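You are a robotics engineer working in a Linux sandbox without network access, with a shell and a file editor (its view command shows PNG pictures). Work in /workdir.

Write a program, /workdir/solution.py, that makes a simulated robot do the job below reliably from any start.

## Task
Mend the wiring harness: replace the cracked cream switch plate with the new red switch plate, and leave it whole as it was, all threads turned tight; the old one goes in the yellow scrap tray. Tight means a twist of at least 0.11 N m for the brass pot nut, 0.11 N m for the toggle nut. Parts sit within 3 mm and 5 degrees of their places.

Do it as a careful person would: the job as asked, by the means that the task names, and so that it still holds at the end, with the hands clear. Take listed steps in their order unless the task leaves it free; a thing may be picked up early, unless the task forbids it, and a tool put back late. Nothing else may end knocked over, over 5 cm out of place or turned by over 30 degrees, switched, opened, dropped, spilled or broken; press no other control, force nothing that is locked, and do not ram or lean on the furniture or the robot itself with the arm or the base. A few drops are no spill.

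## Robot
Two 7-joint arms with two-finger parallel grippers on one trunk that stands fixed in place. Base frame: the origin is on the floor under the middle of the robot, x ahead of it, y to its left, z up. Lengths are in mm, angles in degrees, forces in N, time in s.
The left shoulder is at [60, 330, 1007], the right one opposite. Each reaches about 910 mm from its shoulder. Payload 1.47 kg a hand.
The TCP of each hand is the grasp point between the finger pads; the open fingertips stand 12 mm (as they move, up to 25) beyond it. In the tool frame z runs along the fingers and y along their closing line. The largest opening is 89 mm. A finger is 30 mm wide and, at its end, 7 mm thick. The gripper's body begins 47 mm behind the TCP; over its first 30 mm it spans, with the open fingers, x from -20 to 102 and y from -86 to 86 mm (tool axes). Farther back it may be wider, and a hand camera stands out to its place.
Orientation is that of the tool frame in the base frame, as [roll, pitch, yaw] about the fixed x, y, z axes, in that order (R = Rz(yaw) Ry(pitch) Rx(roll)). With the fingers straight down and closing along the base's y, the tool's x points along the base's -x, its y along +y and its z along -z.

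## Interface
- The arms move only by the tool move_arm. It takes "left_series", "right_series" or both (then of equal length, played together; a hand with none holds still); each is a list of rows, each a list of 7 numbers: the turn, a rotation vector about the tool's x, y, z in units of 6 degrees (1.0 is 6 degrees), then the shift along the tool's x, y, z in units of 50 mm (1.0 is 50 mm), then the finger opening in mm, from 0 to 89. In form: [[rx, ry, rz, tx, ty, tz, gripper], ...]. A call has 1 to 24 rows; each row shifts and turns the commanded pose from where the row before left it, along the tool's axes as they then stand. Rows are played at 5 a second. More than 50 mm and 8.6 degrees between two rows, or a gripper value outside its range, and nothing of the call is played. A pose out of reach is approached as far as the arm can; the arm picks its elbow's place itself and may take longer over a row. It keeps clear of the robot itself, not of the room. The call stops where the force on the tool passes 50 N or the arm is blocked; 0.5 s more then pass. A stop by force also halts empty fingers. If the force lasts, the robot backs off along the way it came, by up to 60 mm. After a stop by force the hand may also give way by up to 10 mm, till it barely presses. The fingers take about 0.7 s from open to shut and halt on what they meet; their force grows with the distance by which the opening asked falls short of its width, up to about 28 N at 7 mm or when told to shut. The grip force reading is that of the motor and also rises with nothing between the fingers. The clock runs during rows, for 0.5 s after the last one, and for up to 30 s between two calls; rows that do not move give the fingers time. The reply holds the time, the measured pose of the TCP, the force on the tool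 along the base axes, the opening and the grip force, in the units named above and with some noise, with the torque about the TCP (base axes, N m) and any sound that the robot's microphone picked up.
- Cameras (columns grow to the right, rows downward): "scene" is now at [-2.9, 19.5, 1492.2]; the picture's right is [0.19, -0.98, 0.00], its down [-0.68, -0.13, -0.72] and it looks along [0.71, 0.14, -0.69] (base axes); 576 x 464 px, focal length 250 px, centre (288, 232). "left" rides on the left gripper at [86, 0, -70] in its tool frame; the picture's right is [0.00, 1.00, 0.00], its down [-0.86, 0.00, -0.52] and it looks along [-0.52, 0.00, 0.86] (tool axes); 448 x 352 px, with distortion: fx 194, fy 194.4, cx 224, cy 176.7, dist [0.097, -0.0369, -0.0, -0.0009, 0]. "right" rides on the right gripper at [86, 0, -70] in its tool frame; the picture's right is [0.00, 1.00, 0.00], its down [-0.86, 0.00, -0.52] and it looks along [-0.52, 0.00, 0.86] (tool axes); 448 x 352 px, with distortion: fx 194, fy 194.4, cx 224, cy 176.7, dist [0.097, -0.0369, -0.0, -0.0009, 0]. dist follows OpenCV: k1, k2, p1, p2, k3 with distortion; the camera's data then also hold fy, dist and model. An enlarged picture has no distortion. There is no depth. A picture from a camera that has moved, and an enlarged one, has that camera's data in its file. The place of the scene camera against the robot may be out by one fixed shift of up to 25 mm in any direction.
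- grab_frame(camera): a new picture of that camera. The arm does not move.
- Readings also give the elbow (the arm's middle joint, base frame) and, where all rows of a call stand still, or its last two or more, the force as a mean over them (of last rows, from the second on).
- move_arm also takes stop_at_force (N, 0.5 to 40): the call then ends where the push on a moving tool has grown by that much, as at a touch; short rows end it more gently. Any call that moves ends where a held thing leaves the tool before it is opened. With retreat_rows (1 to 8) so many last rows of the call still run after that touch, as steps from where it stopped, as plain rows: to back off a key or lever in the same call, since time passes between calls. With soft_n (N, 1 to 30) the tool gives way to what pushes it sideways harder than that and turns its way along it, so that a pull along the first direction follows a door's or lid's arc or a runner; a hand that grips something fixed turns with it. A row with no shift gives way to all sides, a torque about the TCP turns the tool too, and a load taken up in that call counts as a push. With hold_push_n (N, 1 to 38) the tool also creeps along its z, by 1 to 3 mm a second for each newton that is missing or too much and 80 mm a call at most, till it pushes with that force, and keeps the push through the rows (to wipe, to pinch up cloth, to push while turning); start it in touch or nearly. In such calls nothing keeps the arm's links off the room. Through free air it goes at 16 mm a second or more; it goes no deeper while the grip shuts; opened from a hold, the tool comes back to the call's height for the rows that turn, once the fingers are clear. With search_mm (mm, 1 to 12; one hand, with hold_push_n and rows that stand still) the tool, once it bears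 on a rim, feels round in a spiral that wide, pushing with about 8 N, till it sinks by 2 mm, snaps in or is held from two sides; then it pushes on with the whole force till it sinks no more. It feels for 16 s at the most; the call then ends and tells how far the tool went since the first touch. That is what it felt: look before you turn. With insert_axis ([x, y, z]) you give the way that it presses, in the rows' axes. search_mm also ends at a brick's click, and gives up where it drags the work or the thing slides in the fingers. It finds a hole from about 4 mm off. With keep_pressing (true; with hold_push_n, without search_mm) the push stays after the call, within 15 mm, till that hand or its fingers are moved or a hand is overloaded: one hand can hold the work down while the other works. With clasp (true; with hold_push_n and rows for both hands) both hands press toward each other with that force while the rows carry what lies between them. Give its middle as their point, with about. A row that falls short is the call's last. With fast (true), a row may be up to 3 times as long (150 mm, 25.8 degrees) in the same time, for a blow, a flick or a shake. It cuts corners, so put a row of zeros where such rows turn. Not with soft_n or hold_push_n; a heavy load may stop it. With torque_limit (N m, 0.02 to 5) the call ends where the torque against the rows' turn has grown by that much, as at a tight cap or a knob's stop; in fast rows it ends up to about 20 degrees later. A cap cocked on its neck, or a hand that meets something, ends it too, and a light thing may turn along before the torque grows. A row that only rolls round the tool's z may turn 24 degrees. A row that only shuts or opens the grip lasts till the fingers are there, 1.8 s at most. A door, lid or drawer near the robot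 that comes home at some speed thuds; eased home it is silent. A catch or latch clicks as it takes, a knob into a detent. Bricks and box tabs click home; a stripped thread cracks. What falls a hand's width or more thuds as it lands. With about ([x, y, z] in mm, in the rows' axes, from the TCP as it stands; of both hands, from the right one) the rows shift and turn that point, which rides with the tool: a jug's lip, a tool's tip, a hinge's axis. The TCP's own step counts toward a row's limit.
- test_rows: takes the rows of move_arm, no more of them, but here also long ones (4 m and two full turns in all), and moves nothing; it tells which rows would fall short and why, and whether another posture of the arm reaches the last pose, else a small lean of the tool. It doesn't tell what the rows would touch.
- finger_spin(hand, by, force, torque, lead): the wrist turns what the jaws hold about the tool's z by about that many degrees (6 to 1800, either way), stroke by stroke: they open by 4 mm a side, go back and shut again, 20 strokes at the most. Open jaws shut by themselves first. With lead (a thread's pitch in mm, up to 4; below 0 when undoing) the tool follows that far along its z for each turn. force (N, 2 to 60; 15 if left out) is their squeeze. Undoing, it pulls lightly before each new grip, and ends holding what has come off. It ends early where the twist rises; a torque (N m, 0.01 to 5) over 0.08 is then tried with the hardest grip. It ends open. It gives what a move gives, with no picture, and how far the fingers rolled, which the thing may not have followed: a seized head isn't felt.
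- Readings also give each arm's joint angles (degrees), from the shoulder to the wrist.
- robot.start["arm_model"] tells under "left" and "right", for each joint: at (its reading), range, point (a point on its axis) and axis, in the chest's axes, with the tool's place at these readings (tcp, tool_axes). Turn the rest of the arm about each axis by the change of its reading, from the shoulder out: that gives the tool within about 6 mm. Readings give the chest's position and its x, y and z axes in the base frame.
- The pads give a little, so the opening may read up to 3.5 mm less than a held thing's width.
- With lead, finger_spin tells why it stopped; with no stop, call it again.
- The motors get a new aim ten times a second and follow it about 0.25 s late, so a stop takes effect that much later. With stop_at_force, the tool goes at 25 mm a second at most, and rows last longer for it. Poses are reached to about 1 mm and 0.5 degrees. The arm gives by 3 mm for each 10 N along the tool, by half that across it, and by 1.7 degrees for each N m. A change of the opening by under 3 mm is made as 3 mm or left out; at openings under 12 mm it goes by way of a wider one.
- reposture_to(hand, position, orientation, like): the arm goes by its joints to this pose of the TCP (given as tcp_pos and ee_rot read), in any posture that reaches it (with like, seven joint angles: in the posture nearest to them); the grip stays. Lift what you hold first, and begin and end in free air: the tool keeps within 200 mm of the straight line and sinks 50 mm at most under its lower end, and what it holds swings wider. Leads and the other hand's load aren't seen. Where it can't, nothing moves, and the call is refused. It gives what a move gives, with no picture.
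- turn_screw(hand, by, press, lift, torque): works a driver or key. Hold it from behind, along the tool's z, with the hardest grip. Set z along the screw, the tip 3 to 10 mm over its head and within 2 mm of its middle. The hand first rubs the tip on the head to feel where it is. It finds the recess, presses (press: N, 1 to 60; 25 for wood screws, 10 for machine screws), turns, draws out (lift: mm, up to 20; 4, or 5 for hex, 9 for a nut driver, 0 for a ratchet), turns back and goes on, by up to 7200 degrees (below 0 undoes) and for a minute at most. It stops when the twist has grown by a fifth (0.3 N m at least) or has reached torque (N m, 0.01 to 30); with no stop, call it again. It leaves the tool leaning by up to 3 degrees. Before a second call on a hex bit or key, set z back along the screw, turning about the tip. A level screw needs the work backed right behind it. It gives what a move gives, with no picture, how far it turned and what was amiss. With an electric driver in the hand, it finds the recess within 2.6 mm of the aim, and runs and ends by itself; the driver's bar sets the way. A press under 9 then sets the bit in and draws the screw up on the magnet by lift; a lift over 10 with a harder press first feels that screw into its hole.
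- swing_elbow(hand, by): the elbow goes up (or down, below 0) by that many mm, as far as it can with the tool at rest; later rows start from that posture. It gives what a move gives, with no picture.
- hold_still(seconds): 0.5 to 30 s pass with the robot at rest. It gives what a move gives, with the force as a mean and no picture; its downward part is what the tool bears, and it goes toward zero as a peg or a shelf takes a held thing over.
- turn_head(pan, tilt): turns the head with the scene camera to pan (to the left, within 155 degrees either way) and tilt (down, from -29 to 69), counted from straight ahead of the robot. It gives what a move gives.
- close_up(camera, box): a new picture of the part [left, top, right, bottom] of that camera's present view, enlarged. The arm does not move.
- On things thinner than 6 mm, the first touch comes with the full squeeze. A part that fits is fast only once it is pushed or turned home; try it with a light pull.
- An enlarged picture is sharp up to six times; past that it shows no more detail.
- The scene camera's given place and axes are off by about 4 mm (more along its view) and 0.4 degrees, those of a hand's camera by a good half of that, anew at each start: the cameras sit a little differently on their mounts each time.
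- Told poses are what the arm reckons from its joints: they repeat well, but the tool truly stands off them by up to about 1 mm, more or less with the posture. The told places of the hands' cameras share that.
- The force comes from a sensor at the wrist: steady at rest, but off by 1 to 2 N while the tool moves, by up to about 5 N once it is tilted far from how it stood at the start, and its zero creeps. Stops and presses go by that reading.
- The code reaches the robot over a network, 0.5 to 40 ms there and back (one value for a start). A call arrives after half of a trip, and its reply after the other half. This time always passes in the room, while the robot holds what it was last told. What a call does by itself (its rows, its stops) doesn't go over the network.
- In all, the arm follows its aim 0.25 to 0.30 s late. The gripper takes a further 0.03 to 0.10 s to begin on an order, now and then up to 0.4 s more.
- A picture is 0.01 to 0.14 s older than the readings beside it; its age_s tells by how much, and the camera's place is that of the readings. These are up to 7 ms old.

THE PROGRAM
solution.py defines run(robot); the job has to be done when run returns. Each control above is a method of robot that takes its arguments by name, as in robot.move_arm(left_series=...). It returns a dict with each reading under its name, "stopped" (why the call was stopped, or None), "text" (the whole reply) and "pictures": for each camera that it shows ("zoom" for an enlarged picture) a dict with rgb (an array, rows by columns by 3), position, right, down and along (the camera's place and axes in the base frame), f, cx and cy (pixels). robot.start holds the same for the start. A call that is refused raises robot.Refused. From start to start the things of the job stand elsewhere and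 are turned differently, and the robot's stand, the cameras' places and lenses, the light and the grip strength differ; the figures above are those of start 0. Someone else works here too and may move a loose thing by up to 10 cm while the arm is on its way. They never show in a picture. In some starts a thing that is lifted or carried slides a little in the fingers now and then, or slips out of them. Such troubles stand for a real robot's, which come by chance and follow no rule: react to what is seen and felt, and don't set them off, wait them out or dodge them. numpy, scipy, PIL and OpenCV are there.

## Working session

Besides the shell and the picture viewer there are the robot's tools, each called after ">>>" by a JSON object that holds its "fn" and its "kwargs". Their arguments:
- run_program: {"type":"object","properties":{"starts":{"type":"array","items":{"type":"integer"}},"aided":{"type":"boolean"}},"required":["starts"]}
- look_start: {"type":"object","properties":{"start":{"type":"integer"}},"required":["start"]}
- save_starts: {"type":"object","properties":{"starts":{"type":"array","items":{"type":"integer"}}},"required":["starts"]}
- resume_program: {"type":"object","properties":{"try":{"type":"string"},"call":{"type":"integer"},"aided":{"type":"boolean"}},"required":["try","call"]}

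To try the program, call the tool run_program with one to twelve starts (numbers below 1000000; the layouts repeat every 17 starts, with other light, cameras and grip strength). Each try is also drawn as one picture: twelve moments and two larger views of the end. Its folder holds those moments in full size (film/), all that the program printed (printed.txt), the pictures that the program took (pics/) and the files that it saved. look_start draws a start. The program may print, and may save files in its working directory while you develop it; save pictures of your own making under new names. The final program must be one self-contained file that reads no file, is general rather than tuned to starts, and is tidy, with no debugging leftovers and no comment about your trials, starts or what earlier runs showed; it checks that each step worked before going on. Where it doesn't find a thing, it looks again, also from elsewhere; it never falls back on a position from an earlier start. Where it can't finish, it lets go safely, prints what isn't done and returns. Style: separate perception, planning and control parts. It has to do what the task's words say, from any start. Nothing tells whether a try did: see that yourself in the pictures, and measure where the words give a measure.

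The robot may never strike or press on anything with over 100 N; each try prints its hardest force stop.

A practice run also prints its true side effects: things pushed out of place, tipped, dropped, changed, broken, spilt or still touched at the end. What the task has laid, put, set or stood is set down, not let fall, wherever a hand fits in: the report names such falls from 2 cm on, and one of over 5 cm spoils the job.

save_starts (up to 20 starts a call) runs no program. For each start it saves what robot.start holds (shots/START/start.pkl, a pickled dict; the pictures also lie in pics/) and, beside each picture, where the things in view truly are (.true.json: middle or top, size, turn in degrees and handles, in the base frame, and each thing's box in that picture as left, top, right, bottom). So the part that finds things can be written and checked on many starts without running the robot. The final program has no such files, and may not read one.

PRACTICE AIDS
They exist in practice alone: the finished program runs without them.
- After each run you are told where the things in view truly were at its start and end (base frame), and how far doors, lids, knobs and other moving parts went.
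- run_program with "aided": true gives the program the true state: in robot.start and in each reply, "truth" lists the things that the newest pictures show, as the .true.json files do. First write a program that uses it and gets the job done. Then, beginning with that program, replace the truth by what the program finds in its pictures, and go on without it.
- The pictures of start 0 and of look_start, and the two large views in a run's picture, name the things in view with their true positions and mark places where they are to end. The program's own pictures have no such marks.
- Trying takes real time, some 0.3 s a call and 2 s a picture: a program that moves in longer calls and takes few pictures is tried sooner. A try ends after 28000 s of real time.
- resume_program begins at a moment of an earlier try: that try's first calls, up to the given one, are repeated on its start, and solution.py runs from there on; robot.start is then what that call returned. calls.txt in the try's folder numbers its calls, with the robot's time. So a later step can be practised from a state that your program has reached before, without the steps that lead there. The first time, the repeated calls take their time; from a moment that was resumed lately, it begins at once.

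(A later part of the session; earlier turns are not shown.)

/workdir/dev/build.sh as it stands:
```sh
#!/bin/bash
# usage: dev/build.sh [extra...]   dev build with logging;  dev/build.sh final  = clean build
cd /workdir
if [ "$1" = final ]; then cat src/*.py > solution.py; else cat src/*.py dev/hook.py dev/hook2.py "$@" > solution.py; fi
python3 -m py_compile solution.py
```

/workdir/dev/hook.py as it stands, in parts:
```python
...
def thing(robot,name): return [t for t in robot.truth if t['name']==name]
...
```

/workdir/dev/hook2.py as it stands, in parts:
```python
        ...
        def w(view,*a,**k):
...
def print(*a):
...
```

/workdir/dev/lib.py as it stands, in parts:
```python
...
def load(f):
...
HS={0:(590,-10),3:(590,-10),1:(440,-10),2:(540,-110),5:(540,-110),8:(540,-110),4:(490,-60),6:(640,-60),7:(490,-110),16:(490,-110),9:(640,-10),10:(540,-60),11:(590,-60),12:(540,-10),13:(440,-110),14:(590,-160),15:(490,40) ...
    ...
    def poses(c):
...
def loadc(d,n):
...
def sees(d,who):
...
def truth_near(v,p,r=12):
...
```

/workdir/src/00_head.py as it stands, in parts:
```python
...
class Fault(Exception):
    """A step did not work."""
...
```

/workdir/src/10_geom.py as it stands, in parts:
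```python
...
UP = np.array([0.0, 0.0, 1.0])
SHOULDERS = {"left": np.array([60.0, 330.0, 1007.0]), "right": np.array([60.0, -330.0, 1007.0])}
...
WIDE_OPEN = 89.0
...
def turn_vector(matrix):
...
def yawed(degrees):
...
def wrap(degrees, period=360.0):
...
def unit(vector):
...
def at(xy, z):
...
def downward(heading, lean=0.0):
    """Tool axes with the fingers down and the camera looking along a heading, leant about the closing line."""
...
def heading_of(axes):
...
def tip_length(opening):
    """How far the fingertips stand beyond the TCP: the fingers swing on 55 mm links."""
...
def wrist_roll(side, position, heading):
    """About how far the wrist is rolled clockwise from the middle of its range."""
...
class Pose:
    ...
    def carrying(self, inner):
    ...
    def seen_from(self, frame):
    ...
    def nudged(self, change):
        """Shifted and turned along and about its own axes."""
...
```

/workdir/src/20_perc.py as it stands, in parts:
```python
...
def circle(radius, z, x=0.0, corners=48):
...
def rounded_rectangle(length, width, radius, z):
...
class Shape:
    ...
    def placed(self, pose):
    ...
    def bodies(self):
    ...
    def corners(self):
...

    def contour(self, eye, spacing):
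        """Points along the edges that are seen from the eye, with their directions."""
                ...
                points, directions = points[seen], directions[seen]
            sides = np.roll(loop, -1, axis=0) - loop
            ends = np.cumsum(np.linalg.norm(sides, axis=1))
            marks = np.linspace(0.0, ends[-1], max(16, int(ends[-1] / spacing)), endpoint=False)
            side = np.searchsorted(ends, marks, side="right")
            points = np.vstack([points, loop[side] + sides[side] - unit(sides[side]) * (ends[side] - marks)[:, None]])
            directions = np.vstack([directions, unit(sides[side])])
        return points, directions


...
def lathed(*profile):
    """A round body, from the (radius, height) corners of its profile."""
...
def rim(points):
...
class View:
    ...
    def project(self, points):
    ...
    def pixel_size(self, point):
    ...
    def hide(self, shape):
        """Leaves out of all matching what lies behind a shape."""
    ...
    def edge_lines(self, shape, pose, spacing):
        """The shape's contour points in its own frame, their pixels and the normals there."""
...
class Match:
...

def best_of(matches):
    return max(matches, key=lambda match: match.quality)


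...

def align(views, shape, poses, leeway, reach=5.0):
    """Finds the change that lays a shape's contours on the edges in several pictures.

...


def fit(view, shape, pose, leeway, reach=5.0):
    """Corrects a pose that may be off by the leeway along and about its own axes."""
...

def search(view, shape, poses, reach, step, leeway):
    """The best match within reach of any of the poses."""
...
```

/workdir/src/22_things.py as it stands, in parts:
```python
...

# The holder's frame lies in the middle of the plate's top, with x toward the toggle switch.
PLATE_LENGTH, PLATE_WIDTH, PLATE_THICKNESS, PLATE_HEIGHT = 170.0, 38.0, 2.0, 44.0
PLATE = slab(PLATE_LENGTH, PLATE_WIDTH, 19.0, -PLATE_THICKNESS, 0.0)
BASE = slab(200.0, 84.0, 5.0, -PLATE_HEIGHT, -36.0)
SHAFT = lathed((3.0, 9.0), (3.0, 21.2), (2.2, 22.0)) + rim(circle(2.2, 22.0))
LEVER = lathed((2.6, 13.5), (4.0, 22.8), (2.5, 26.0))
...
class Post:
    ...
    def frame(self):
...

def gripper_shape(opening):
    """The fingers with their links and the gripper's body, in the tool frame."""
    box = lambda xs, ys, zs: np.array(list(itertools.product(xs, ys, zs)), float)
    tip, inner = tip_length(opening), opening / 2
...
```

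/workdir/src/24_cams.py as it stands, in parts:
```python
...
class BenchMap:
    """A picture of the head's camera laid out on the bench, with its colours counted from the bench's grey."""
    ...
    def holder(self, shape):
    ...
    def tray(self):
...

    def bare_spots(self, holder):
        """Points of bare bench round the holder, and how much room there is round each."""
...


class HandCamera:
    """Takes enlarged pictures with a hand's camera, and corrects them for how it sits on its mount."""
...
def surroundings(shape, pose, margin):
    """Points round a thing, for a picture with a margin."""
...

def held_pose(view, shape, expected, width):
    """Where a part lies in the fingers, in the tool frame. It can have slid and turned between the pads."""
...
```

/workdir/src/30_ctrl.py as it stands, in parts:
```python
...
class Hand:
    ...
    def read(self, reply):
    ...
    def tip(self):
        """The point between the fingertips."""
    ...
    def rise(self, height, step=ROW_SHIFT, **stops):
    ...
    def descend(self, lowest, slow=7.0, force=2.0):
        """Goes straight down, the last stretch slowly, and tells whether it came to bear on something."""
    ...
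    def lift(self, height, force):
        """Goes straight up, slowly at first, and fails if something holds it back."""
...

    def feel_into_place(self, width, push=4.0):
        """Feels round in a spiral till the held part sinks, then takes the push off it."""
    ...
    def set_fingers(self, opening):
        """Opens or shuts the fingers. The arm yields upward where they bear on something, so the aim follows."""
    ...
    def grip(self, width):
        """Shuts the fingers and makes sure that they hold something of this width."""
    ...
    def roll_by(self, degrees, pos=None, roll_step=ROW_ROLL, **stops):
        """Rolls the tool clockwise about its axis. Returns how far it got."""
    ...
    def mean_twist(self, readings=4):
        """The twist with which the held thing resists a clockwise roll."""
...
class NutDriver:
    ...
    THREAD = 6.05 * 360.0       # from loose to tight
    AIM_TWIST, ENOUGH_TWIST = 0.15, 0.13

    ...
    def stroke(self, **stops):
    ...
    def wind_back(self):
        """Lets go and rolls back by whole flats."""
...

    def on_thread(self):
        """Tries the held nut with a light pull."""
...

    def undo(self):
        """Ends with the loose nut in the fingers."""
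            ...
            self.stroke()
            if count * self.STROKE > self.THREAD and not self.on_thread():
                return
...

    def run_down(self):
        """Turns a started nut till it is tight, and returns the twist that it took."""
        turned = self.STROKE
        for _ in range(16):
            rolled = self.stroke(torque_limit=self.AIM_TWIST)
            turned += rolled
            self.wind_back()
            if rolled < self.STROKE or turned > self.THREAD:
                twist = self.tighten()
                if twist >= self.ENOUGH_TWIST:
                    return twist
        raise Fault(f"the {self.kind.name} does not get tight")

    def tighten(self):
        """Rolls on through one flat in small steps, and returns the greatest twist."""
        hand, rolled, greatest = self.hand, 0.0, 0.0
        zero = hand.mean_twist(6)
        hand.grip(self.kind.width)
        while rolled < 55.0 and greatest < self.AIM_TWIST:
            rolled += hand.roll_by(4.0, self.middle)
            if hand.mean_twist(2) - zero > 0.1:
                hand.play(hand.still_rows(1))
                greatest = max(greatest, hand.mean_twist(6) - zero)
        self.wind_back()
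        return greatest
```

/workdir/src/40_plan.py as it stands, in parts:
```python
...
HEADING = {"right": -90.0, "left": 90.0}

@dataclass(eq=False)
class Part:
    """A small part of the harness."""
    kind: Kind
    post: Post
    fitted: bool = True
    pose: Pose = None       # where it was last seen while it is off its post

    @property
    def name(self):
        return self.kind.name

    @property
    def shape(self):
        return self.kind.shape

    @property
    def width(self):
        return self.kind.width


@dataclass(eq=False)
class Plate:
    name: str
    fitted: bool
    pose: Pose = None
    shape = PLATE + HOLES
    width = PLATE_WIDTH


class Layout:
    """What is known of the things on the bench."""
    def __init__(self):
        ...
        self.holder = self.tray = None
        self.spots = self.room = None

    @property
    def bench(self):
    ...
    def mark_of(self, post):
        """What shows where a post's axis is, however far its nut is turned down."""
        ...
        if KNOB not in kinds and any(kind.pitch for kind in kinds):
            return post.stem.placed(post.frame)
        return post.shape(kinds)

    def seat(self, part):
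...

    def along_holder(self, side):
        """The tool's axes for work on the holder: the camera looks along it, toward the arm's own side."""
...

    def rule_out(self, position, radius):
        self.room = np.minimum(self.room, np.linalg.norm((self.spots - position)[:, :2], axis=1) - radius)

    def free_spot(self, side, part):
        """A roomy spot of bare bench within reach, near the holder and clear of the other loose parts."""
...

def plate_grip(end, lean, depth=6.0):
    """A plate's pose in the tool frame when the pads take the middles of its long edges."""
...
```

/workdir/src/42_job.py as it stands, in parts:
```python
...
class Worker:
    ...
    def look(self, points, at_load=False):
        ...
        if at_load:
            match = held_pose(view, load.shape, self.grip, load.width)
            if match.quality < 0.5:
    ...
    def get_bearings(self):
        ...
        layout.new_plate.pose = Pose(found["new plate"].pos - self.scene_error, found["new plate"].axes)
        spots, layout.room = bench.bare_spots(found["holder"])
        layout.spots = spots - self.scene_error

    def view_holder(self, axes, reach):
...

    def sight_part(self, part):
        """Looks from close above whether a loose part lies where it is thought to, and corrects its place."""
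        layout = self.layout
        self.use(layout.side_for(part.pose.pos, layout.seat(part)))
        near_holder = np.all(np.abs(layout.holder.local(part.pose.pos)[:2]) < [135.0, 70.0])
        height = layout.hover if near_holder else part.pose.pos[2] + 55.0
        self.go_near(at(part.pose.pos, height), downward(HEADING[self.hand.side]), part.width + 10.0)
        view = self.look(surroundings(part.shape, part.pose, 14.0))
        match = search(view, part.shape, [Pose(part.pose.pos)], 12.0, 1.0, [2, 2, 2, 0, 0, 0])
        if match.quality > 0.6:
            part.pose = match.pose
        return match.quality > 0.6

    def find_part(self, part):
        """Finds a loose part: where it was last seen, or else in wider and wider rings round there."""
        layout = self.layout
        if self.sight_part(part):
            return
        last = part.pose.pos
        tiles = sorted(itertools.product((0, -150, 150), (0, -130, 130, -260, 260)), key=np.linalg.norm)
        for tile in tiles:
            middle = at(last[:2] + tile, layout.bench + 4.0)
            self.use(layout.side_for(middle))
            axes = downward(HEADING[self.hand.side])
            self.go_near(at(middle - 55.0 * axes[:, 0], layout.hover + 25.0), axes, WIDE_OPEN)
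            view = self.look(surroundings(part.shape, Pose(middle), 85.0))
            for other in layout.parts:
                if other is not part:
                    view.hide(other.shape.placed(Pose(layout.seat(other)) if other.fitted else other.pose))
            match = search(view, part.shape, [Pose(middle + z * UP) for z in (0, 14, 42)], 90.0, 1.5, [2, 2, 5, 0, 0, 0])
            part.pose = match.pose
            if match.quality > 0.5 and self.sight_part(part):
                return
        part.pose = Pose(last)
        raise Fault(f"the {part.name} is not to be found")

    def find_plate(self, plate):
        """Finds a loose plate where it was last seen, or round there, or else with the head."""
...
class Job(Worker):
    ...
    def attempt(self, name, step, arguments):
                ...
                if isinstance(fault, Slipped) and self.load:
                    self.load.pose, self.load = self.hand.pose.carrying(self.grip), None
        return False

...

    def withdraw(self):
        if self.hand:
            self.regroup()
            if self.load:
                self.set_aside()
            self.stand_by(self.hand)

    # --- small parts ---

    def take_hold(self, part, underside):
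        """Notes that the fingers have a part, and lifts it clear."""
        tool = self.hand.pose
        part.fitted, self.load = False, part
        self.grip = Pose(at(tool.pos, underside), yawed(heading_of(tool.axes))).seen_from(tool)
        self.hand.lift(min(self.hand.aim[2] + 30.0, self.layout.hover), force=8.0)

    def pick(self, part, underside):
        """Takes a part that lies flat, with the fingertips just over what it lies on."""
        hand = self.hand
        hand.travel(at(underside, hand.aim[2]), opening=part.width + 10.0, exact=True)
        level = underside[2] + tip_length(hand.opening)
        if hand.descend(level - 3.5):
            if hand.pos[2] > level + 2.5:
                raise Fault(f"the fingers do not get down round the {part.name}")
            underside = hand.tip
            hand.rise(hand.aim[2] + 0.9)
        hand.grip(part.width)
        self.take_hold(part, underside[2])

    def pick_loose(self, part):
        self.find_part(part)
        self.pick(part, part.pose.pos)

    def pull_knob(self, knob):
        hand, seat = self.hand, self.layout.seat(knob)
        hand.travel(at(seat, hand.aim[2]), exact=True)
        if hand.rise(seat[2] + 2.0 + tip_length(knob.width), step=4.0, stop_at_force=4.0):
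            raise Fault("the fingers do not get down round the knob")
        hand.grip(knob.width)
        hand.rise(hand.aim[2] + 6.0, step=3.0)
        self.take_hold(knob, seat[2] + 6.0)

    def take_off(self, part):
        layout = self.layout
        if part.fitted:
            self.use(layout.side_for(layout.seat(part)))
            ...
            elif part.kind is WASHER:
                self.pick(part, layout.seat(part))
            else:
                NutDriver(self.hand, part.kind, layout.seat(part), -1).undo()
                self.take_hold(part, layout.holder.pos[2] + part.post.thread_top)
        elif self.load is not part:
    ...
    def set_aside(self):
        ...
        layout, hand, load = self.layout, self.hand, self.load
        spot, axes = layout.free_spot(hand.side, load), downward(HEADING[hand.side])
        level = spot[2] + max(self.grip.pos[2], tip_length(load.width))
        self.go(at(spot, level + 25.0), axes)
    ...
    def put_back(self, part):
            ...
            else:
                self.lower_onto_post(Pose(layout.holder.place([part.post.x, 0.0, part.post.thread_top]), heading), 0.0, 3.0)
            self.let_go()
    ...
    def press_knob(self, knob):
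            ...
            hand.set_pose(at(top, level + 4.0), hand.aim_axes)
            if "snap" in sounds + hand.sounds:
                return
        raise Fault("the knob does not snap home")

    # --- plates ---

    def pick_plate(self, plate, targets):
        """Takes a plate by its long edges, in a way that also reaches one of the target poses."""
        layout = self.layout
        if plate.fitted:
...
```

View /tmp/m.png

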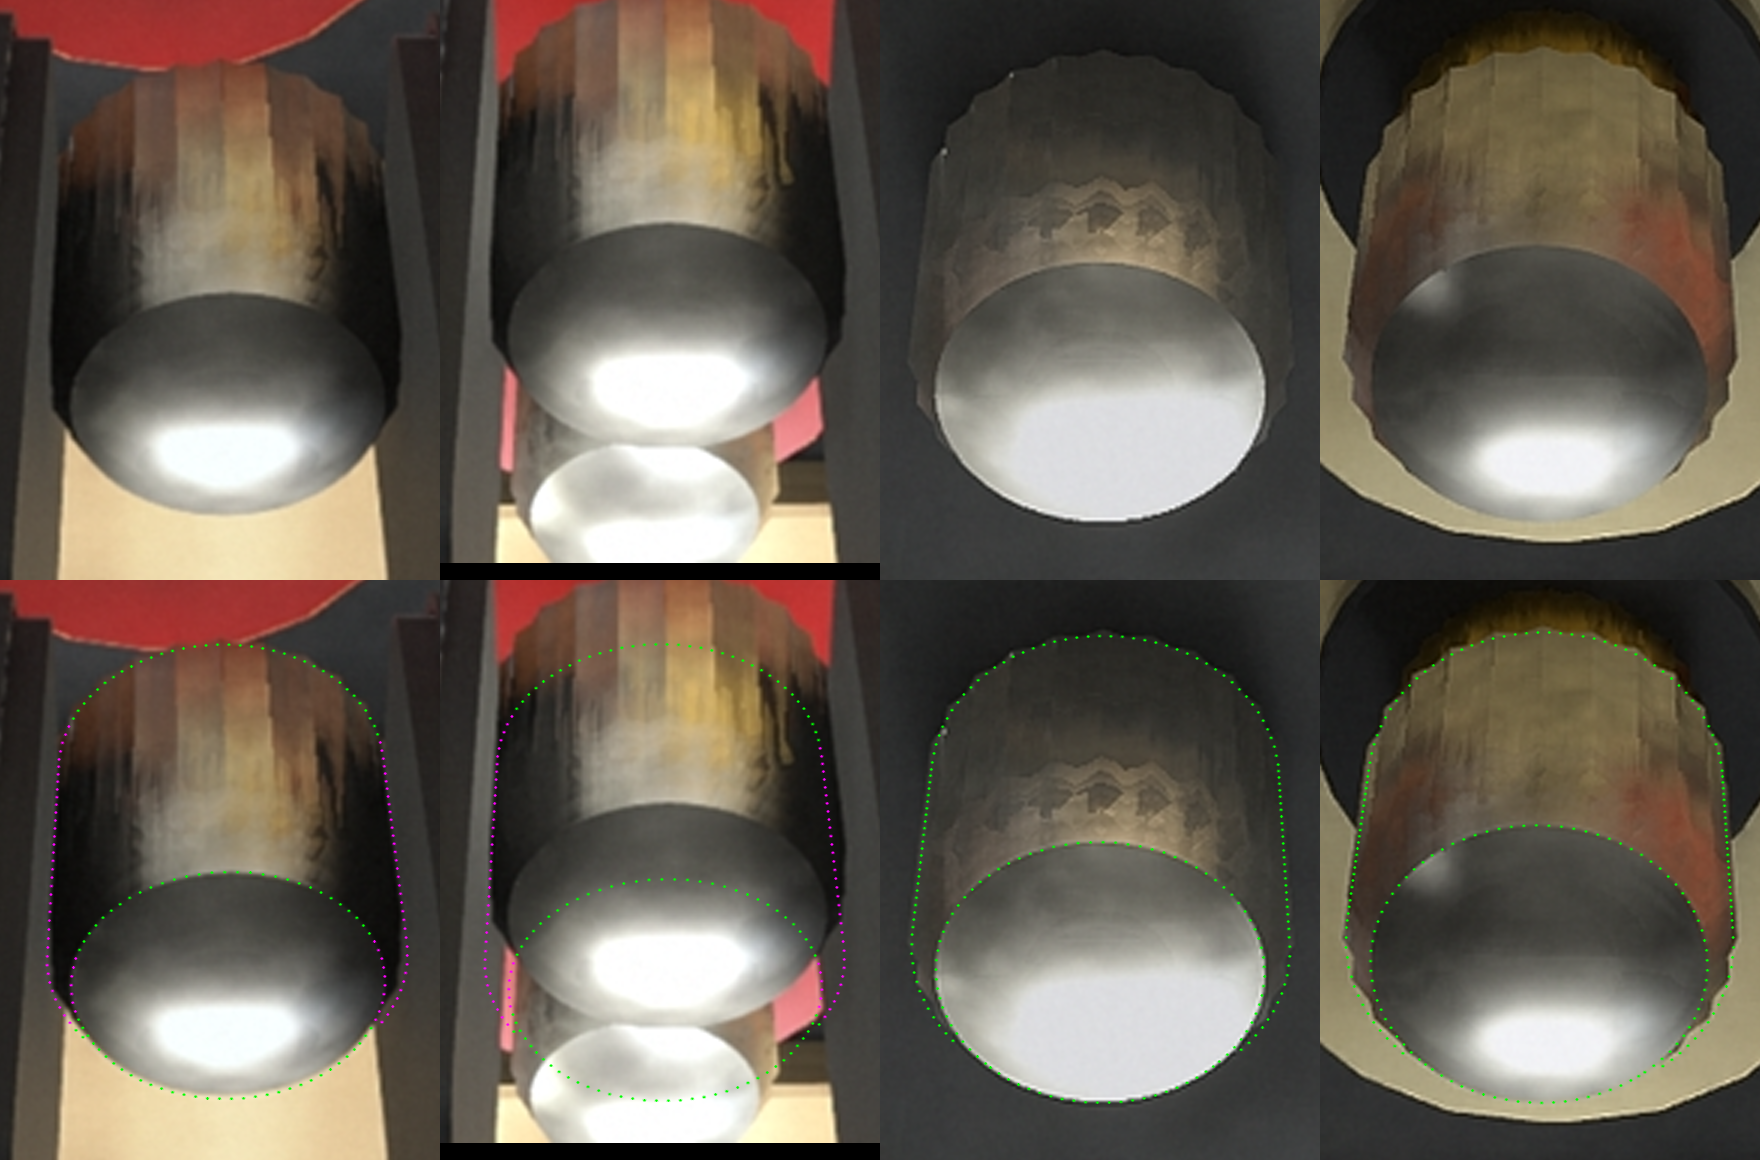

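```bash
cd /workdir && cp -r src /tmp/src_v1 && python3 - <<'E'
import re
def sub(f,a,b,cnt=1):
    s=open(f).read()
    assert s.count(a)>=1,(f,a[:60])
    open(f,'w').write(s.replace(a,b,cnt))
def between(f,a,b,new):
    s=open(f).read();i=s.index(a);j=s.index(b,i) if b else len(s)
    open(f,'w').write(s[:i]+new+s[j:])
open('dev/ed.py','w').write('''def sub(f,a,b,cnt=1):
    f='/workdir/src/'+f;s=open(f).read()
    assert s.count(a)>=1,(f,a[:60])
    open(f,'w').write(s.replace(a,b,cnt))
def between(f,a,b,new):
    f='/workdir/src/'+f;s=open(f).read();i=s.index(a);j=s.index(b,i) if b else len(s)
    open(f,'w').write(s[:i]+new+s[j:])
''')
exec(open('dev/ed.py').read())
P='20_perc.py'
sub(P,'''    def contour(self, eye, spacing):''','''    def gaps(self, points):
        """About how far each point lies outside the bodies."""
        planes = [ConvexHull(body).equations for body in self.bodies]
        return np.min([(points @ plane[:, :3].T + plane[:, 3]).max(axis=-1) for plane in planes], axis=0)

    def contour(self, eye, spacing):''')
between(P,'def best_of(','def align(','''def ranked(matches):
    return sorted(matches, key=lambda match: -match.quality)


def scan(view, shape, poses, reach, step):
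    """Slides a shape in its own plane round each of the poses, and returns the places where it matches well."""
    ticks = step * np.arange(-round(reach / step), round(reach / step) + 1)
    shifts = np.array([[x, y, 0.0] for x in ticks for y in ticks])
    matches = []
    for pose in poses:
        points, _, normals = view.edge_lines(shape, pose, 4.0)
        blur = round(max(0.8, 0.4 * step / view.pixel_size(pose.pos)) * 2) / 2
        moved = shifts @ pose.axes.T
        agreement = view.agreement(view.project(pose.place(points) + moved[:, None]), normals, blur)
        peaks = np.flatnonzero(agreement == ndimage.maximum_filter(agreement.reshape(len(ticks), -1), 5).ravel())
        matches += ranked(Match(Pose(pose.pos + moved[k], pose.axes), float(agreement[k])) for k in peaks)[:3]
    return ranked(matches)


''')
between(P,'def search(',None,'''def candidates(view, shape, poses, reach, step, leeway, most=6):
    """The best few matches within reach of any of the poses."""
    count = math.ceil(reach / (12 * step))
    ticks = (2 * np.arange(count) + 1 - count) * reach / count
    tiles = [pose.nudged([x, y, 0, 0, 0, 0]) for pose in poses for x in ticks for y in ticks]
    rough = scan(view, shape, tiles, reach / count, step)[:most]
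    pixels = float(np.clip(1.5 * step / view.pixel_size(poses[0].pos), 4.0, 10.0))
    return ranked(fit(view, shape, match.pose, leeway, pixels) for match in rough
                  if match.quality >= rough[0].quality - 0.25)


def search(view, shape, poses, reach, step, leeway):
    return candidates(view, shape, poses, reach, step, leeway)[0]
''')
T='22_things.py'
between(T,'@dataclass(eq=False)\nclass Kind','# The holder','''@dataclass(eq=False)
class Kind:
    """A kind of small round part. Its frame lies in the middle of its underside."""
    name: str
    body: Shape
    face: Shape             # the sharp rims of its top, which show better than its mirroring sides
    width: float
    height: float
    seat: float             # of its underside over the plate
    pitch: float = 0.0      # of its thread

    @property
    def shape(self):
        return self.body + self.face


def ring(name, width, height, radii, sunk, seat, pitch=0.0):
    """A bevelled ring, from the radii of its bore, its top and its side."""
    bore, top, side = radii
    body = lathed((top, 0.0), (side, 0.5), (side, height - 0.5), (top, height))
    return Kind(name, body, rim(circle(top, height)) + rim(circle(bore, height - sunk)), width, height, seat, pitch)


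WASHER = ring("washer", 26.0, 4.0, (5.41, 12.42, 12.9), sunk=0.0, seat=0.0)
POT_NUT = ring("brass pot nut", 17.0, 5.0, (4.64, 8.04, 8.3), sunk=0.5, seat=4.0, pitch=0.8)
TOGGLE_NUT = ring("toggle nut", 20.2, 6.0, (5.89, 9.55, 9.8), sunk=0.5, seat=0.0, pitch=1.0)
KNOB = Kind("knob", lathed((9.3, 0.0), (9.3, 14.6), (8.0, 16.3)), rim(circle(8.0, 16.3)), 19.0, 18.0, seat=11.0)

''')
sub(T,"SHAFT = lathed((3.0, 9.0), (3.0, 21.2), (2.2, 22.0)) + rim(circle(2.2, 22.0))","SHAFT = lathed((3.0, 9.0), (3.0, 20.9)) + lathed((3.0, 20.9), (2.3, 22.0)) + rim(circle(2.3, 22.0))")
C='24_cams.py'
between(C,'    def bare_spots','class HandCamera','''    def room(self, holder):
        """For each point, how far the bare bench round the holder reaches from it."""
        plain = self.seen & (np.hypot(self.red, self.blue) < 0.15) & (np.abs(self.light) < 0.45)
        areas, _ = ndimage.label(ndimage.binary_opening(plain))
        near = np.abs(holder.local(self.points)[..., :2] / [115.0, 57.0]).max(axis=2) < 1
        bare = np.isin(areas, areas[near & (areas > 0)])
        return self.CELL * ndimage.distance_transform_edt(np.pad(bare, 1))[1:-1, 1:-1]


''')
K='30_ctrl.py'
sub(K,'''    def feel_into_place''','''    def resists_pull(self):
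        """Tries with a light pull whether the held thing is fast."""
        height = self.aim[2]
        fast = self.rise(height + 3.0, step=0.75, stop_at_force=3.0)
        self.rise(height)
        return fast

    def feel_into_place''')
between(K,'    def on_thread','    def undo','')
sub(K,'self.on_thread()','self.hand.resists_pull()',5)
sub(K,'AIM_TWIST, ENOUGH_TWIST = 0.15, 0.13','SEATED_TWIST, ENOUGH_TWIST, AIM_TWIST = 0.15, 0.15, 0.19')
between(K,'    def run_down',None,'''    def run_down(self):
        """Turns a started nut till it is tight, and returns the twist that it took."""
        turned = self.STROKE
        for _ in range(14):
            rolled = self.stroke(torque_limit=self.SEATED_TWIST)
            turned += rolled
            self.wind_back()
            if rolled < self.STROKE or turned > self.THREAD:
                twist = self.tighten()
                if twist >= self.ENOUGH_TWIST:
                    return twist
        raise Fault(f"the {self.kind.name} does not get tight")

    def tighten(self):
        """Rolls on through a flat in small steps. Returns the greatest twist that two steps in a row averaged."""
        hand, twists, greatest = self.hand, [0.0], 0.0
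        zero = hand.mean_twist()
        hand.grip(self.kind.width)
        while len(twists) <= 16 and greatest < self.AIM_TWIST:
            hand.roll_by(4.0, self.middle)
            twists.append(hand.twist - zero)
            greatest = max(greatest, float(np.mean(twists[-2:])))
        self.wind_back()
        return greatest
''')
L='40_plan.py'
sub(L,"    pose: Pose = None       # where it was last seen while it is off its post\n","    pose: Pose = None       # where it was last seen while it is off its post\n    blocked: list = field(default_factory=list)     # fingertip poses in which the hand met something there\n")
sub(L,"        self.spots = self.room = None\n","        self.spots = self.room = None       # points of the bench, and how far it is bare round each\n")
between(L,'    def rule_out','def plate_grip','''    def distances(self, position):
        return np.linalg.norm((self.spots - position)[:, :2], axis=1)

    def rule_out(self, position, radius):
        self.room = np.minimum(self.room, np.maximum(self.distances(position) - radius, 0.0))

    def loose_parts(self, but):
        return [part for part in self.parts if part is not but and not part.fitted]

    def free_spot(self, side, thing):
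        """A roomy spot of bare bench within reach, near the holder and clear of the loose parts."""
        merit = 20 * np.minimum(self.room, 35) + 4 * np.minimum(self.room, 80)
        merit -= self.distances(self.holder.pos) + 0.3 * self.distances(SHOULDERS[side])
        later_side = self.side_for(self.seat(thing)) if thing in self.parts else side
        radius = np.linalg.norm(thing.shape.corners[:, :2], axis=1).max()
        usable = (self.room > radius + 2.0) & ((self.spots - self.tray.pos) @ (self.tray.pos - self.holder.pos) < 0)
        for other in self.loose_parts(but=thing):
            usable &= self.distances(other.pose.pos) > radius + 40.0
        for spot in self.spots[usable][np.argsort(-merit[usable])]:
            if min(self.margin(side, spot), self.margin(later_side, spot)) > 15.0:
                return at(spot, self.bench)
        raise Fault(f"there is no room for the {thing.name}")

    def obstacles(self, part, position):
        """Points on what stands round a position and rises above it."""
        rims = [self.holder.place(outline) for outline in HOLDER_OUTLINES] + [self.tray.place(TRAY_RIM)]
        rims += [other.pose.place(other.shape.corners[::4]) for other in self.loose_parts(but=part)]
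        covered = self.spots[(self.room == 0) & (self.distances(position) < 45.0)]
        covered = covered[np.linalg.norm((covered - position)[:, :2], axis=1) > part.width / 2]
        points = np.vstack(rims + [covered * [1, 1, 0] + (self.bench + 5.0) * UP])
        away = np.linalg.norm((points - position)[:, :2], axis=1)
        return points[(points[:, 2] > position[2] + 2.0) & (away < 90.0)]

    def way_round(self, side, part, position, offsets=(0.0, -8.0, 8.0)):
        """The fingertips' pose round a part at a position that leaves the fingers the most room."""
        opening, points = part.width + 10.0, self.obstacles(part, position)
        headings = HEADING[side] + wrap(self.holder.yaw - HEADING[side], 30.0) + np.arange(-180.0, 180.0, 30.0)
        ways = [Pose(position, downward(heading)).nudged([offset, 0, 0, 0, 0, 0])
                for heading in headings for offset in offsets
                if abs(wrist_roll(side, position, heading)) < 150.0]
        local = np.array([way.local(points) for way in ways]) + tip_length(opening) * UP
        merits = gripper_shape(opening).gaps(local).min(axis=1, initial=6.0)
        for k, way in enumerate(ways):
            merits[k] -= abs(wrap(heading_of(way.axes) - HEADING[side])) / 90 + np.linalg.norm(way.pos - position) / 4
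            merits[k] -= 4 * sum(likeness(way, other) for other in part.blocked)
        return ways[merits.argmax()]


def likeness(way, other):
    """How much two poses of the fingertips cover the same ground, from zero to one."""
    turned = wrap(heading_of(way.axes) - heading_of(other.axes), 180.0)
    return math.exp(-(turned / 45.0) ** 2 - (np.linalg.norm((way.pos - other.pos)[:2]) / 14.0) ** 2)


''')
sub(T,'''

def gripper_shape''','''TRAY_RIM = spaced(rounded_rectangle(205.0, 81.0, 7.0, 24.0), 4.0)[0]
HOLDER_OUTLINES = [spaced(rounded_rectangle(*size), 4.0)[0] for size in (
    (200.0, 84.0, 5.0, -36.0), (150.0, 30.0, 1.0, -30.0), (PLATE_LENGTH, PLATE_WIDTH, 19.0, 0.0))]


def gripper_shape''')
sub(P,'''            sides = np.roll(loop, -1, axis=0) - loop
            ends = np.cumsum(np.linalg.norm(sides, axis=1))
            marks = np.linspace(0.0, ends[-1], max(16, int(ends[-1] / spacing)), endpoint=False)
            side = np.searchsorted(ends, marks, side="right")
            points = np.vstack([points, loop[side] + sides[side] - unit(sides[side]) * (ends[side] - marks)[:, None]])
            directions = np.vstack([directions, unit(sides[side])])
''','''            points, directions = map(np.vstack, zip((points, directions), spaced(loop, spacing)))
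''')
sub(P,'''@dataclass
class Shape''','''def spaced(loop, spacing):
    """Evenly spaced points along a closed line, and its directions there."""
    sides = np.roll(loop, -1, axis=0) - loop
    ends = np.cumsum(np.linalg.norm(sides, axis=1))
    marks = np.linspace(0.0, ends[-1], max(16, int(ends[-1] / spacing)), endpoint=False)
    side = np.searchsorted(ends, marks, side="right")
    return loop[side] + sides[side] - unit(sides[side]) * (ends[side] - marks)[:, None], unit(sides[side])


@dataclass
class Shape''')
J='42_job.py'
sub(J,'''        spots, layout.room = bench.bare_spots(found["holder"])
        layout.spots = spots - self.scene_error
''','''        layout.spots, layout.room = bench.points.reshape(-1, 3) - self.scene_error, bench.room(found["holder"]).ravel()
''')
between(J,'    def sight_part','    def find_plate','''    def sight_part(self, part):
        """Looks from close above whether a loose part lies where it is thought to, and corrects its place."""
        layout, position = self.layout, part.pose.pos
        self.use(layout.side_for(position, layout.seat(part)))
        near_holder = np.all(np.abs(layout.holder.local(position)[:2]) < [135.0, 90.0])
        axes = layout.way_round(self.hand.side, part, position).axes
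        self.go_near(at(position, layout.hover if near_holder else position[2] + 60.0), axes, part.width + 10.0)
        view = self.look(surroundings(part.shape, part.pose, 14.0))
        match = search(view, part.kind.face, [Pose(position)], 12.0, 1.0, [2, 2, 2, 0, 0, 0])
        seen = match.quality > 0.68 and layout.may_lie_at(part, match.pose.pos)
        if seen:
            part.pose = match.pose
        return seen

    def find_part(self, part):
        """Finds a loose part: where it was last seen, or else in wider and wider rings round there."""
        layout = self.layout
        if self.sight_part(part):
            return
        last = part.pose.pos
        tiles = sorted(itertools.product((0, -150, 150), (0, -130, 130, -260, 260)), key=np.linalg.norm)
        for tile, turned in [(tiles[0], turned) for turned in (0, 90, -90)] + [(tile, 0) for tile in tiles[1:]]:
            middle = at(last[:2] + tile, layout.bench + 4.0)
            self.use(layout.side_for(middle))
            axes = downward(HEADING[self.hand.side] + turned)
            self.go_near(at(middle - 55.0 * axes[:, 0], layout.hover + 25.0), axes, WIDE_OPEN)
            view = self.look(surroundings(part.shape, Pose(middle), 85.0))
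            levels = [Pose(middle + z * UP) for z in (0, 14, 44)]
            matches = candidates(view, part.kind.face, levels, 90.0, 1.5, [2, 2, 5, 0, 0, 0], most=24)
            for match in [match for match in matches if layout.may_lie_at(part, match.pose.pos)][:2]:
                part.pose = match.pose
                if match.quality > 0.6 and self.sight_part(part):
                    return
        part.pose = Pose(last)
        raise Fault(f"the {part.name} is not to be found")

''')
sub(L,'''    def free_spot(''','''    def may_lie_at(self, part, position):
        """Tells whether what looks like a part at a position is neither inside the bench nor another part."""
        for other in self.parts:
            place = self.seat(other) if other.fitted else other.pose.pos
            apart = np.linalg.norm((position - place)[:2])
            if other is not part and apart < 11.0 and position[2] < place[2] + other.kind.height - 2.0:
                return False
        return position[2] > self.bench - 6.0

    def free_spot(''')
sub(J,'''                    self.load.pose, self.load = self.hand.pose.carrying(self.grip), None
''','''                    lost = self.hand.pose.carrying(self.grip)
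                    self.load.pose, self.load = Pose(at(lost.pos, self.layout.bench), yawed(lost.yaw)), None
''')
between(J,'    def withdraw','    def pull_knob','''    def withdraw(self):
        if self.hand:
            self.regroup()
            if self.load:
                try:
                    self.set_aside()
                except Fault:
                    self.hand.descend(self.layout.bench)
                    self.let_go()
            self.stand_by(self.hand)

    # --- small parts ---

    def take_hold(self, part, underside):
        """Notes that the fingers have a part, which they have centred between them, and lifts it clear."""
        tool = self.hand.pose
        part.fitted, part.blocked, self.load = False, [], part
        self.grip = Pose(tool.place(tool.local(underside) * [1, 0, 1]), yawed(heading_of(tool.axes))).seen_from(tool)
        self.hand.lift(min(self.hand.aim[2] + 30.0, self.layout.hover), force=8.0)

    def pick(self, part, underside, way):
        """Takes a part that lies flat, with the fingertips just over what it lies on."""
        hand = self.hand
        self.go(at(way.pos, hand.aim[2]), way.axes, part.width + 10.0, exact=True)
        level = underside[2] + tip_length(hand.opening)
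        if hand.descend(level - 3.5):
            if hand.pos[2] > level + 2.8:
                part.blocked.append(way)
                raise Fault(f"the fingers do not get down round the {part.name}")
            underside = at(underside, hand.tip[2])
            hand.rise(hand.aim[2] + 0.9)
        hand.grip(part.width)
        self.take_hold(part, underside)

    def pick_loose(self, part):
        self.find_part(part)
        self.pick(part, part.pose.pos, self.layout.way_round(self.hand.side, part, part.pose.pos))

''')
sub(J,"self.take_hold(knob, seat[2] + 6.0)","self.take_hold(knob, seat + 6.0 * UP)")
sub(J,"self.pick(part, layout.seat(part))","self.pick(part, layout.seat(part), Pose(layout.seat(part), self.hand.aim_axes))")
sub(J,"self.take_hold(part, layout.holder.pos[2] + part.post.thread_top)","self.take_hold(part, layout.thread_start(part))")
sub(J,"Pose(layout.holder.place([part.post.x, 0.0, part.post.thread_top]), heading)","Pose(layout.thread_start(part), heading)")
sub(L,'''    def along_holder''','''    def thread_start(self, nut):
        return self.holder.place([nut.post.x, 0.0, nut.post.thread_top])

    def along_holder''')
sub(J,'''        spot, axes = layout.free_spot(hand.side, load), downward(HEADING[hand.side])
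''','''        spot = layout.free_spot(hand.side, load)
        axes = layout.way_round(hand.side, load, spot, offsets=[0.0]).axes
''')
sub(J,'''            if "snap" in sounds + hand.sounds:
                return
        raise Fault("the knob does not snap home")
''','''            if "snap" in sounds + hand.sounds:
                return
        hand.rise(level + 8.0)
        hand.set_fingers(knob.width + 10.0)
        self.grip_knob(knob)
        if not hand.resists_pull():
            raise Fault("the knob does not snap home")
        hand.set_fingers(knob.width + 10.0)
''')
sub(J,'''    def pull_knob(self, knob):
''','''    def grip_knob(self, knob):
''')
sub(J,'''        hand.grip(knob.width)
        hand.rise(hand.aim[2] + 6.0, step=3.0)
        self.take_hold(knob, seat + 6.0 * UP)
''','''        hand.grip(knob.width)

    def pull_knob(self, knob):
        self.grip_knob(knob)
        self.hand.rise(self.hand.aim[2] + 6.0, step=3.0)
        self.take_hold(knob, self.layout.seat(knob) + 6.0 * UP)
''')
sub(L,"    pose: Pose = None\n    shape = PLATE","    pose: Pose = None\n    blocked: list = field(default_factory=list)\n    shape = PLATE")
E
cat > /tmp/a.py <<'E'
exec(open('/workdir/dev/lib.py').read())
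exec(open('/workdir/src/40_plan.py').read())
K={'dome knob':KNOB,'pot nut':POT_NUT,'toggle nut':TOGGLE_NUT,'dress washer':WASHER}
d='runs/023_start12'
for n,k,z,op in ((377,WASHER,25.4,26),(418,WASHER,25.4,25),(481,POT_NUT,25.6,15.5),(1321,POT_NUT,25.6,15.5),(2567,TOGGLE_NUT,25.6,18.5),(3082,KNOB,26,18.8),(3153,KNOB,26,18.8)):
    v=loadc(d,n);v.free=load(d+'/p%04d.pkl'%n).free;v.hide(gripper_shape(op).placed(v.tool))
    t=[t for t in truth_near(v,v.tool.pos) if t['centre'][2]>975][0]
    ex=Pose(v.tool.place([0,0,z]),yawed(-90)).seen_from(v.tool)
    for sh in (k.shape,k.face):
        t0=time.time();st=v.tool.carrying(ex)
        starts=[st.nudged([0,0,z,0,tl,0]) for z in (0,-3,3) for tl in (0,-12,12,-24,24)]
        m=search(v,sh,starts,8,.7,[2,.7,2,2,6,0])
        print(n,t['name'],t['centre'],t['tilt'],m.pose.place([0,0,k.height/2]),turn_vector(m.pose.axes@yawed(-m.pose.yaw)),'%.2f %.1fs'%(m.quality,time.time()-t0))
for s in (4,6,9,12):
    d='runs/023_start%d'%s;L=Layout()
    for i,(n,p,yaw,q) in enumerate(sees(d,'sight_post')[:7]):
        v=loadc(d,n);H=Pose(p,yawed(yaw));part=L.parts[i]
        m=search(v,L.mark_of(part.post),[H],4,.6,[1,1,0,0,0,0]);part.fitted=False
        print(s,n,part.name,q,'%.2f'%m.quality,m.pose.pos[:2]-HS[s])
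E
python3 /tmp/a.py
```

```text
377 black dress washer [541.0, -70.0, 986.0] 6 [541.96 -70.59 986.32] [0.28 5.75 0.02] 0.90 0.5s
377 black dress washer [541.0, -70.0, 986.0] 6 [541.98 -70.64 986.26] [0.21 5.47 0.01] 0.89 0.3s
418 black dress washer [542.0, -18.0, 985.0] 4 [542.36 -19.27 984.76] [0.23 3.28 0.01] 0.89 0.4s
418 black dress washer [542.0, -18.0, 985.0] 4 [542.34 -18.63 985.46] [0.84 3.24 0.03] 0.88 0.2s
481 brass pot nut [542.0, -73.0, 984.0] 2 [542.14 -72.05 985.5 ] [1.93 1.35 0.03] 0.88 0.3s
481 brass pot nut [542.0, -73.0, 984.0] 2 [542.12 -70.88 986.74] [2.79 1.1  0.03] 0.88 0.2s
1321 brass pot nut [542.0, -19.0, 985.0] 0 [542.49 -20.51 984.05] [-0.38  0.3   0.  ] 0.75 0.3s
1321 brass pot nut [542.0, -19.0, 985.0] 0 [542.38 -16.61 988.13] [ 3.47 -0.    0.01] 0.76 0.2s
2567 toggle nut [542.0, 36.0, 984.0] 1 [543.41  35.36 984.28] [ 0.31 -0.78 -0.  ] 0.85 0.4s
2567 toggle nut [542.0, 36.0, 984.0] 1 [543.44  34.75 983.65] [-0.2  -0.69  0.  ] 0.85 0.2s
3082 dome knob [544.0, -76.0, 990.0] 0 [545.09 -76.12 990.16] [0.49 0.39 0.  ] 0.84 0.3s
3082 dome knob [544.0, -76.0, 990.0] 0 [545.18 -77.93 988.62] [-0.87  0.07  0.  ] 0.82 0.1s
3153 dome knob [542.0, -21.0, 990.0] 0 [542.73 -21.27 989.7 ] [ 0.58 -0.15  0.01] 0.75 0.3s
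3153 dome knob [542.0, -21.0, 990.0] 0 [546.66 -21.17 990.65] [22.62  0.21  0.05] 0.68 0.1s
4 19 knob 0.62 0.81 [0.15 0.49]
4 39 knob 0.6 0.83 [-0.03  0.25]
6 18 knob 0.67 0.79 [-0.96 -0.03]
9 17 knob 0.72 0.82 [-0.03 -0.52]
9 37 knob 0.68 0.84 [ 0.2 -0.9]
9 56 brass pot nut 0.75 0.75 [ 0.19 -0.75]
9 122 brass pot nut 0.73 0.74 [ 0.3  -1.06]
9 197 toggle nut 0.92 0.92 [-0.08  0.11]
12 18 knob 0.68 0.80 [ 0.86 -0.78]
12 38 knob 0.66 0.82 [ 0.82 -0.89]
12 58 brass pot nut 0.62 0.63 [ 0.63 -1.04]
12 122 brass pot nut 0.6 0.65 [ 1.16 -0.74]
12 184 toggle nut 0.94 0.95 [ 1.15 -0.64]
12 246 washer 0.82 0.74 [ 1.51 -1.03]
12 268 washer 0.83 0.81 [ 1.91 -1.05]
```

```bash
cd /workdir && python3 - <<'E'
exec(open('dev/ed.py').read())
sub('40_plan.py',"            return post.stem.placed(post.frame)\n","            return ((WASHER.body if WASHER in kinds else Shape()) + post.stem).placed(post.frame)\n")
between('24_cams.py','def held_pose',None,'''def held_pose(view, shape, expected, is_round):
    """Where a thing lies in the fingers, in the tool frame. It can have slid and turned between the pads."""
    start = view.tool.carrying(expected)
    starts = [start.nudged([0, 0, z, 0, tilt, 0]) for z in (0, -3, 3) for tilt in (0, -12, 12, -24, 24)]
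    leeway = [2, 0.7, 2, 2, 6, 0.0 if is_round else 0.7]
    match = ranked([search(view, shape, starts, 8.0, 0.7, leeway), fit(view, shape, start, leeway, 8.0)])[0]
    rise = (match.pose.pos - start.pos)[2]
    if is_round and abs(rise) < 1.5:        # a picture tells depth less well than the grip did
        ray = match.pose.pos - view.eye.pos
        match = fit(view, shape, Pose(match.pose.pos - ray * rise / ray[2], match.pose.axes), [1, 1, 0.1, 1, 1, 0])
    return Match(match.pose.seen_from(view.tool), match.quality)
''')
sub('42_job.py',"held_pose(view, load.shape, self.grip, load.width)","held_pose(view, load.shape, self.grip, isinstance(load, Part))")
E
sed -i 's/^    for sh in (k.shape,k.face):/    for sh in (k.shape,):/; s/m=search(v,sh,starts,8,.7,\[2,.7,2,2,6,0\])/m=held_pose(v,sh,ex,True);m.pose=v.tool.carrying(m.pose)/' /tmp/a.py && python3 /tmp/a.py; cat dev/mock.py
```

```text
377 black dress washer [541.0, -70.0, 986.0] 6 [541.97 -70.73 986.17] [0.15 5.74 0.01] 0.90 0.5s
418 black dress washer [542.0, -18.0, 985.0] 4 [542.44 -20.23 983.66] [-0.8   3.32 -0.01] 0.89 0.5s
481 brass pot nut [542.0, -73.0, 984.0] 2 [542.21 -73.24 984.22] [1.06 1.31 0.02] 0.86 0.3s
1321 brass pot nut [542.0, -19.0, 985.0] 0 [542.49 -20.46 984.11] [-0.36  0.35  0.01] 0.75 0.3s
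2567 toggle nut [542.0, 36.0, 984.0] 1 [543.4   35.45 984.38] [ 0.41 -0.8  -0.  ] 0.84 0.4s
3082 dome knob [544.0, -76.0, 990.0] 0 [545.08 -76.02 990.25] [0.54 0.47 0.01] 0.83 0.3s
3153 dome knob [542.0, -21.0, 990.0] 0 [542.73 -21.41 989.57] [ 0.55 -0.15  0.01] 0.75 0.3s
4 19 knob 0.62 0.81 [0.15 0.49]
4 39 knob 0.6 0.83 [-0.03  0.25]
6 18 knob 0.67 0.79 [-0.96 -0.03]
9 17 knob 0.72 0.82 [-0.03 -0.52]
9 37 knob 0.68 0.84 [ 0.2 -0.9]
9 56 brass pot nut 0.75 0.88 [ 0.18 -0.73]
9 122 brass pot nut 0.73 0.87 [ 0.3  -1.03]
9 197 toggle nut 0.92 0.92 [-0.08  0.11]
12 18 knob 0.68 0.80 [ 0.86 -0.78]
12 38 knob 0.66 0.82 [ 0.82 -0.89]
12 58 brass pot nut 0.62 0.83 [ 0.64 -1.05]
12 122 brass pot nut 0.6 0.84 [ 1.16 -0.75]
12 184 toggle nut 0.94 0.95 [ 1.15 -0.64]
12 246 washer 0.82 0.74 [ 1.51 -1.03]
12 268 washer 0.83 0.81 [ 1.91 -1.05]
import sys,pickle,json,runpy,os,numpy as np,math
from scipy.spatial.transform import Rotation as Rot
class Refused(Exception):pass
class Mock:
    Refused=Refused
    def __init__(s,n):
        s.start=pickle.load(open(f'/workdir/shots/{n}/start.pkl','rb'))
        s.start['truth']=json.load(open(f'/workdir/shots/{n}/pics/000_scene.true.json'))['things']
        s.st={k:v for k,v in s.start.items() if k not in('pictures',)};s.st['pictures']={};s.st['text']='';s.t=0
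    def move_arm(s,left_series=None,right_series=None,**kw):
        s.st['stopped']=None
        for h,rows in(('left',left_series),('right',right_series)):
            if not rows:continue
            assert 1<=len(rows)<=24
            p=np.array(s.st[h+'_tcp_pos']);R=Rot.from_euler('xyz',s.st[h+'_ee_rot'],degrees=True).as_matrix();j=list(s.st[h+'_joint angles'])
            sh=np.array([60,330 if h=='left' else -330]);b0=math.degrees(math.atan2(*(p[:2]-sh)[::-1]));sg=1 if h=='right' else -1
            for i,r in enumerate(rows):
                rv=np.array(r[:3])*6;t=np.array(r[3:6])*50
                if np.linalg.norm(t)>50 or np.linalg.norm(rv)>(24 if np.abs(rv[:2]).max()<1e-6 else 8.6) or not 0<=r[6]<=89: raise Refused(str(r))
                p=p+R@t;R=R@Rot.from_rotvec(np.radians(rv)).as_matrix();j[6]+=sg*rv[2]
                s.st[h+'_opening']=r[6] or 17;s.st[h+'_finger_force']=0 if r[6] else 28;s.st['clock']+=.2
                if 'stop_at_force' in kw and i>=len(rows)//2: s.st['stopped']='touch';break
            j[6]+=sg*(math.degrees(math.atan2(*(p[:2]-sh)[::-1]))-b0)
            if abs(j[6])>175: print('J7',h,j[6])
            s.st[h+'_tcp_pos']=[float(x) for x in p.round(2)];s.st[h+'_ee_rot']=[float(x) for x in Rot.from_matrix(R).as_euler('xyz',degrees=True).round(3)];s.st[h+'_joint angles']=[float(x) for x in j];s.st['clock']+=.5
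        return dict(s.st)
    def reposture_to(s,hand,position,orientation,like):
        s.st[hand+'_tcp_pos']=position;s.st[hand+'_ee_rot']=orientation;s.st['clock']+=.75;s.st['stopped']=None;return dict(s.st)
    def close_up(s,**kw): return dict(pictures={'zoom':s.start['pictures'][kw['camera']]},text='',stopped=None)
    def __getattr__(s,n): return lambda **kw: dict(s.st)
os.makedirs('/tmp/mock',exist_ok=True);os.chdir('/tmp/mock')
m=Mock(int(sys.argv[1]));runpy.run_path('/workdir/solution.py')['run'](m);print('mock ok',m.st['clock'])
```

```bash
cd /workdir && dev/build.sh && cat > /tmp/a.py <<'E'
exec(open('/workdir/dev/lib.py').read())
exec(open('/workdir/src/40_plan.py').read())
for s in (9,4):
    v=load('runs/023_start%d/p0006.pkl'%s);b=BenchMap(v);L=Layout()
    H=b.holder(L.holder_outline);T=b.tray();L.holder=Pose(at(HS[s],944),yawed(90));e=H.pos-L.holder.pos
    L.tray=Pose(at(T.pos-e,900),T.axes);L.spots,L.room=b.points.reshape(-1,3)-e,b.room(H).ravel()
    for p in L.parts:
        t0=time.time();sd=L.side_for(L.seat(p));sp=L.free_spot(sd,p);w=L.way_round(sd,p,sp,[0.]);p.fitted=False;p.pose=Pose(sp)
        w2=L.way_round(sd,p,sp)
        print(s,p.name,sd,sp,heading_of(w.axes).__round__(),w2.pos-sp,round(heading_of(w2.axes)),round(time.time()-t0,2))
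    p=L.nuts[0]
    for loc in ([0,32,-36],[0,-30,-36],[95,0,-36],[20,55,-44],[-27,0,0]):
        sp=L.holder.place(loc);w=L.way_round('right',p,sp);print(loc,w.pos-sp,round(heading_of(w.axes)))
E
python3 /tmp/a.py
```

```text
9 knob right [ 642.21 -319.58  900.  ] -90 [0. 0. 0.] -90 0.02
9 knob right [ 693.21 -319.58  900.  ] -90 [0. 0. 0.] -90 0.03
9 brass pot nut right [ 648.21 -367.58  900.  ] -90 [0. 0. 0.] -90 0.04
9 brass pot nut right [ 699.21 -367.58  900.  ] -90 [0. 0. 0.] -90 0.04
9 toggle nut left [579.21 100.42 900.  ] 90 [0. 0. 0.] 90 0.36
9 washer right [ 642.21 -421.58  900.  ] -90 [0. 0. 0.] -90 0.06
9 washer right [ 603.21 -280.58  900.  ] -90 [0. 0. 0.] -90 0.06
[0, 32, -36] [-8.  0.  0.] 0
[0, -30, -36] [8. 0. 0.] -180
[95, 0, -36] [0. 8. 0.] -90
[20, 55, -44] [-8.  0.  0.] 0
[-27, 0, 0] [0. 0. 0.] -90
4 knob right [ 490.88 -377.    900.  ] -90 [0. 0. 0.] -90 0.02
4 knob right [ 541.88 -377.    900.  ] -90 [0. 0. 0.] -90 0.03
4 brass pot nut right [ 592.88 -377.    900.  ] -90 [0. 0. 0.] -90 0.03
4 brass pot nut right [ 514.88 -419.    900.  ] -90 [0. 0. 0.] -90 0.03
4 toggle nut right [ 565.88 -422.    900.  ] -90 [0. 0. 0.] -90 0.04
4 washer right [ 643.88 -392.    900.  ] -90 [0. 0. 0.] -90 0.04
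4 washer right [ 490.88 -467.    900.  ] -90 [0. 0. 0.] -90 0.04
[0, 32, -36] [-8.  0.  0.] 0
[0, -30, -36] [8. 0. 0.] 0
[95, 0, -36] [0. 8. 0.] -90
[20, 55, -44] [0. 0. 0.] -150
[-27, 0, 0] [0. 0. 0.] -90
```

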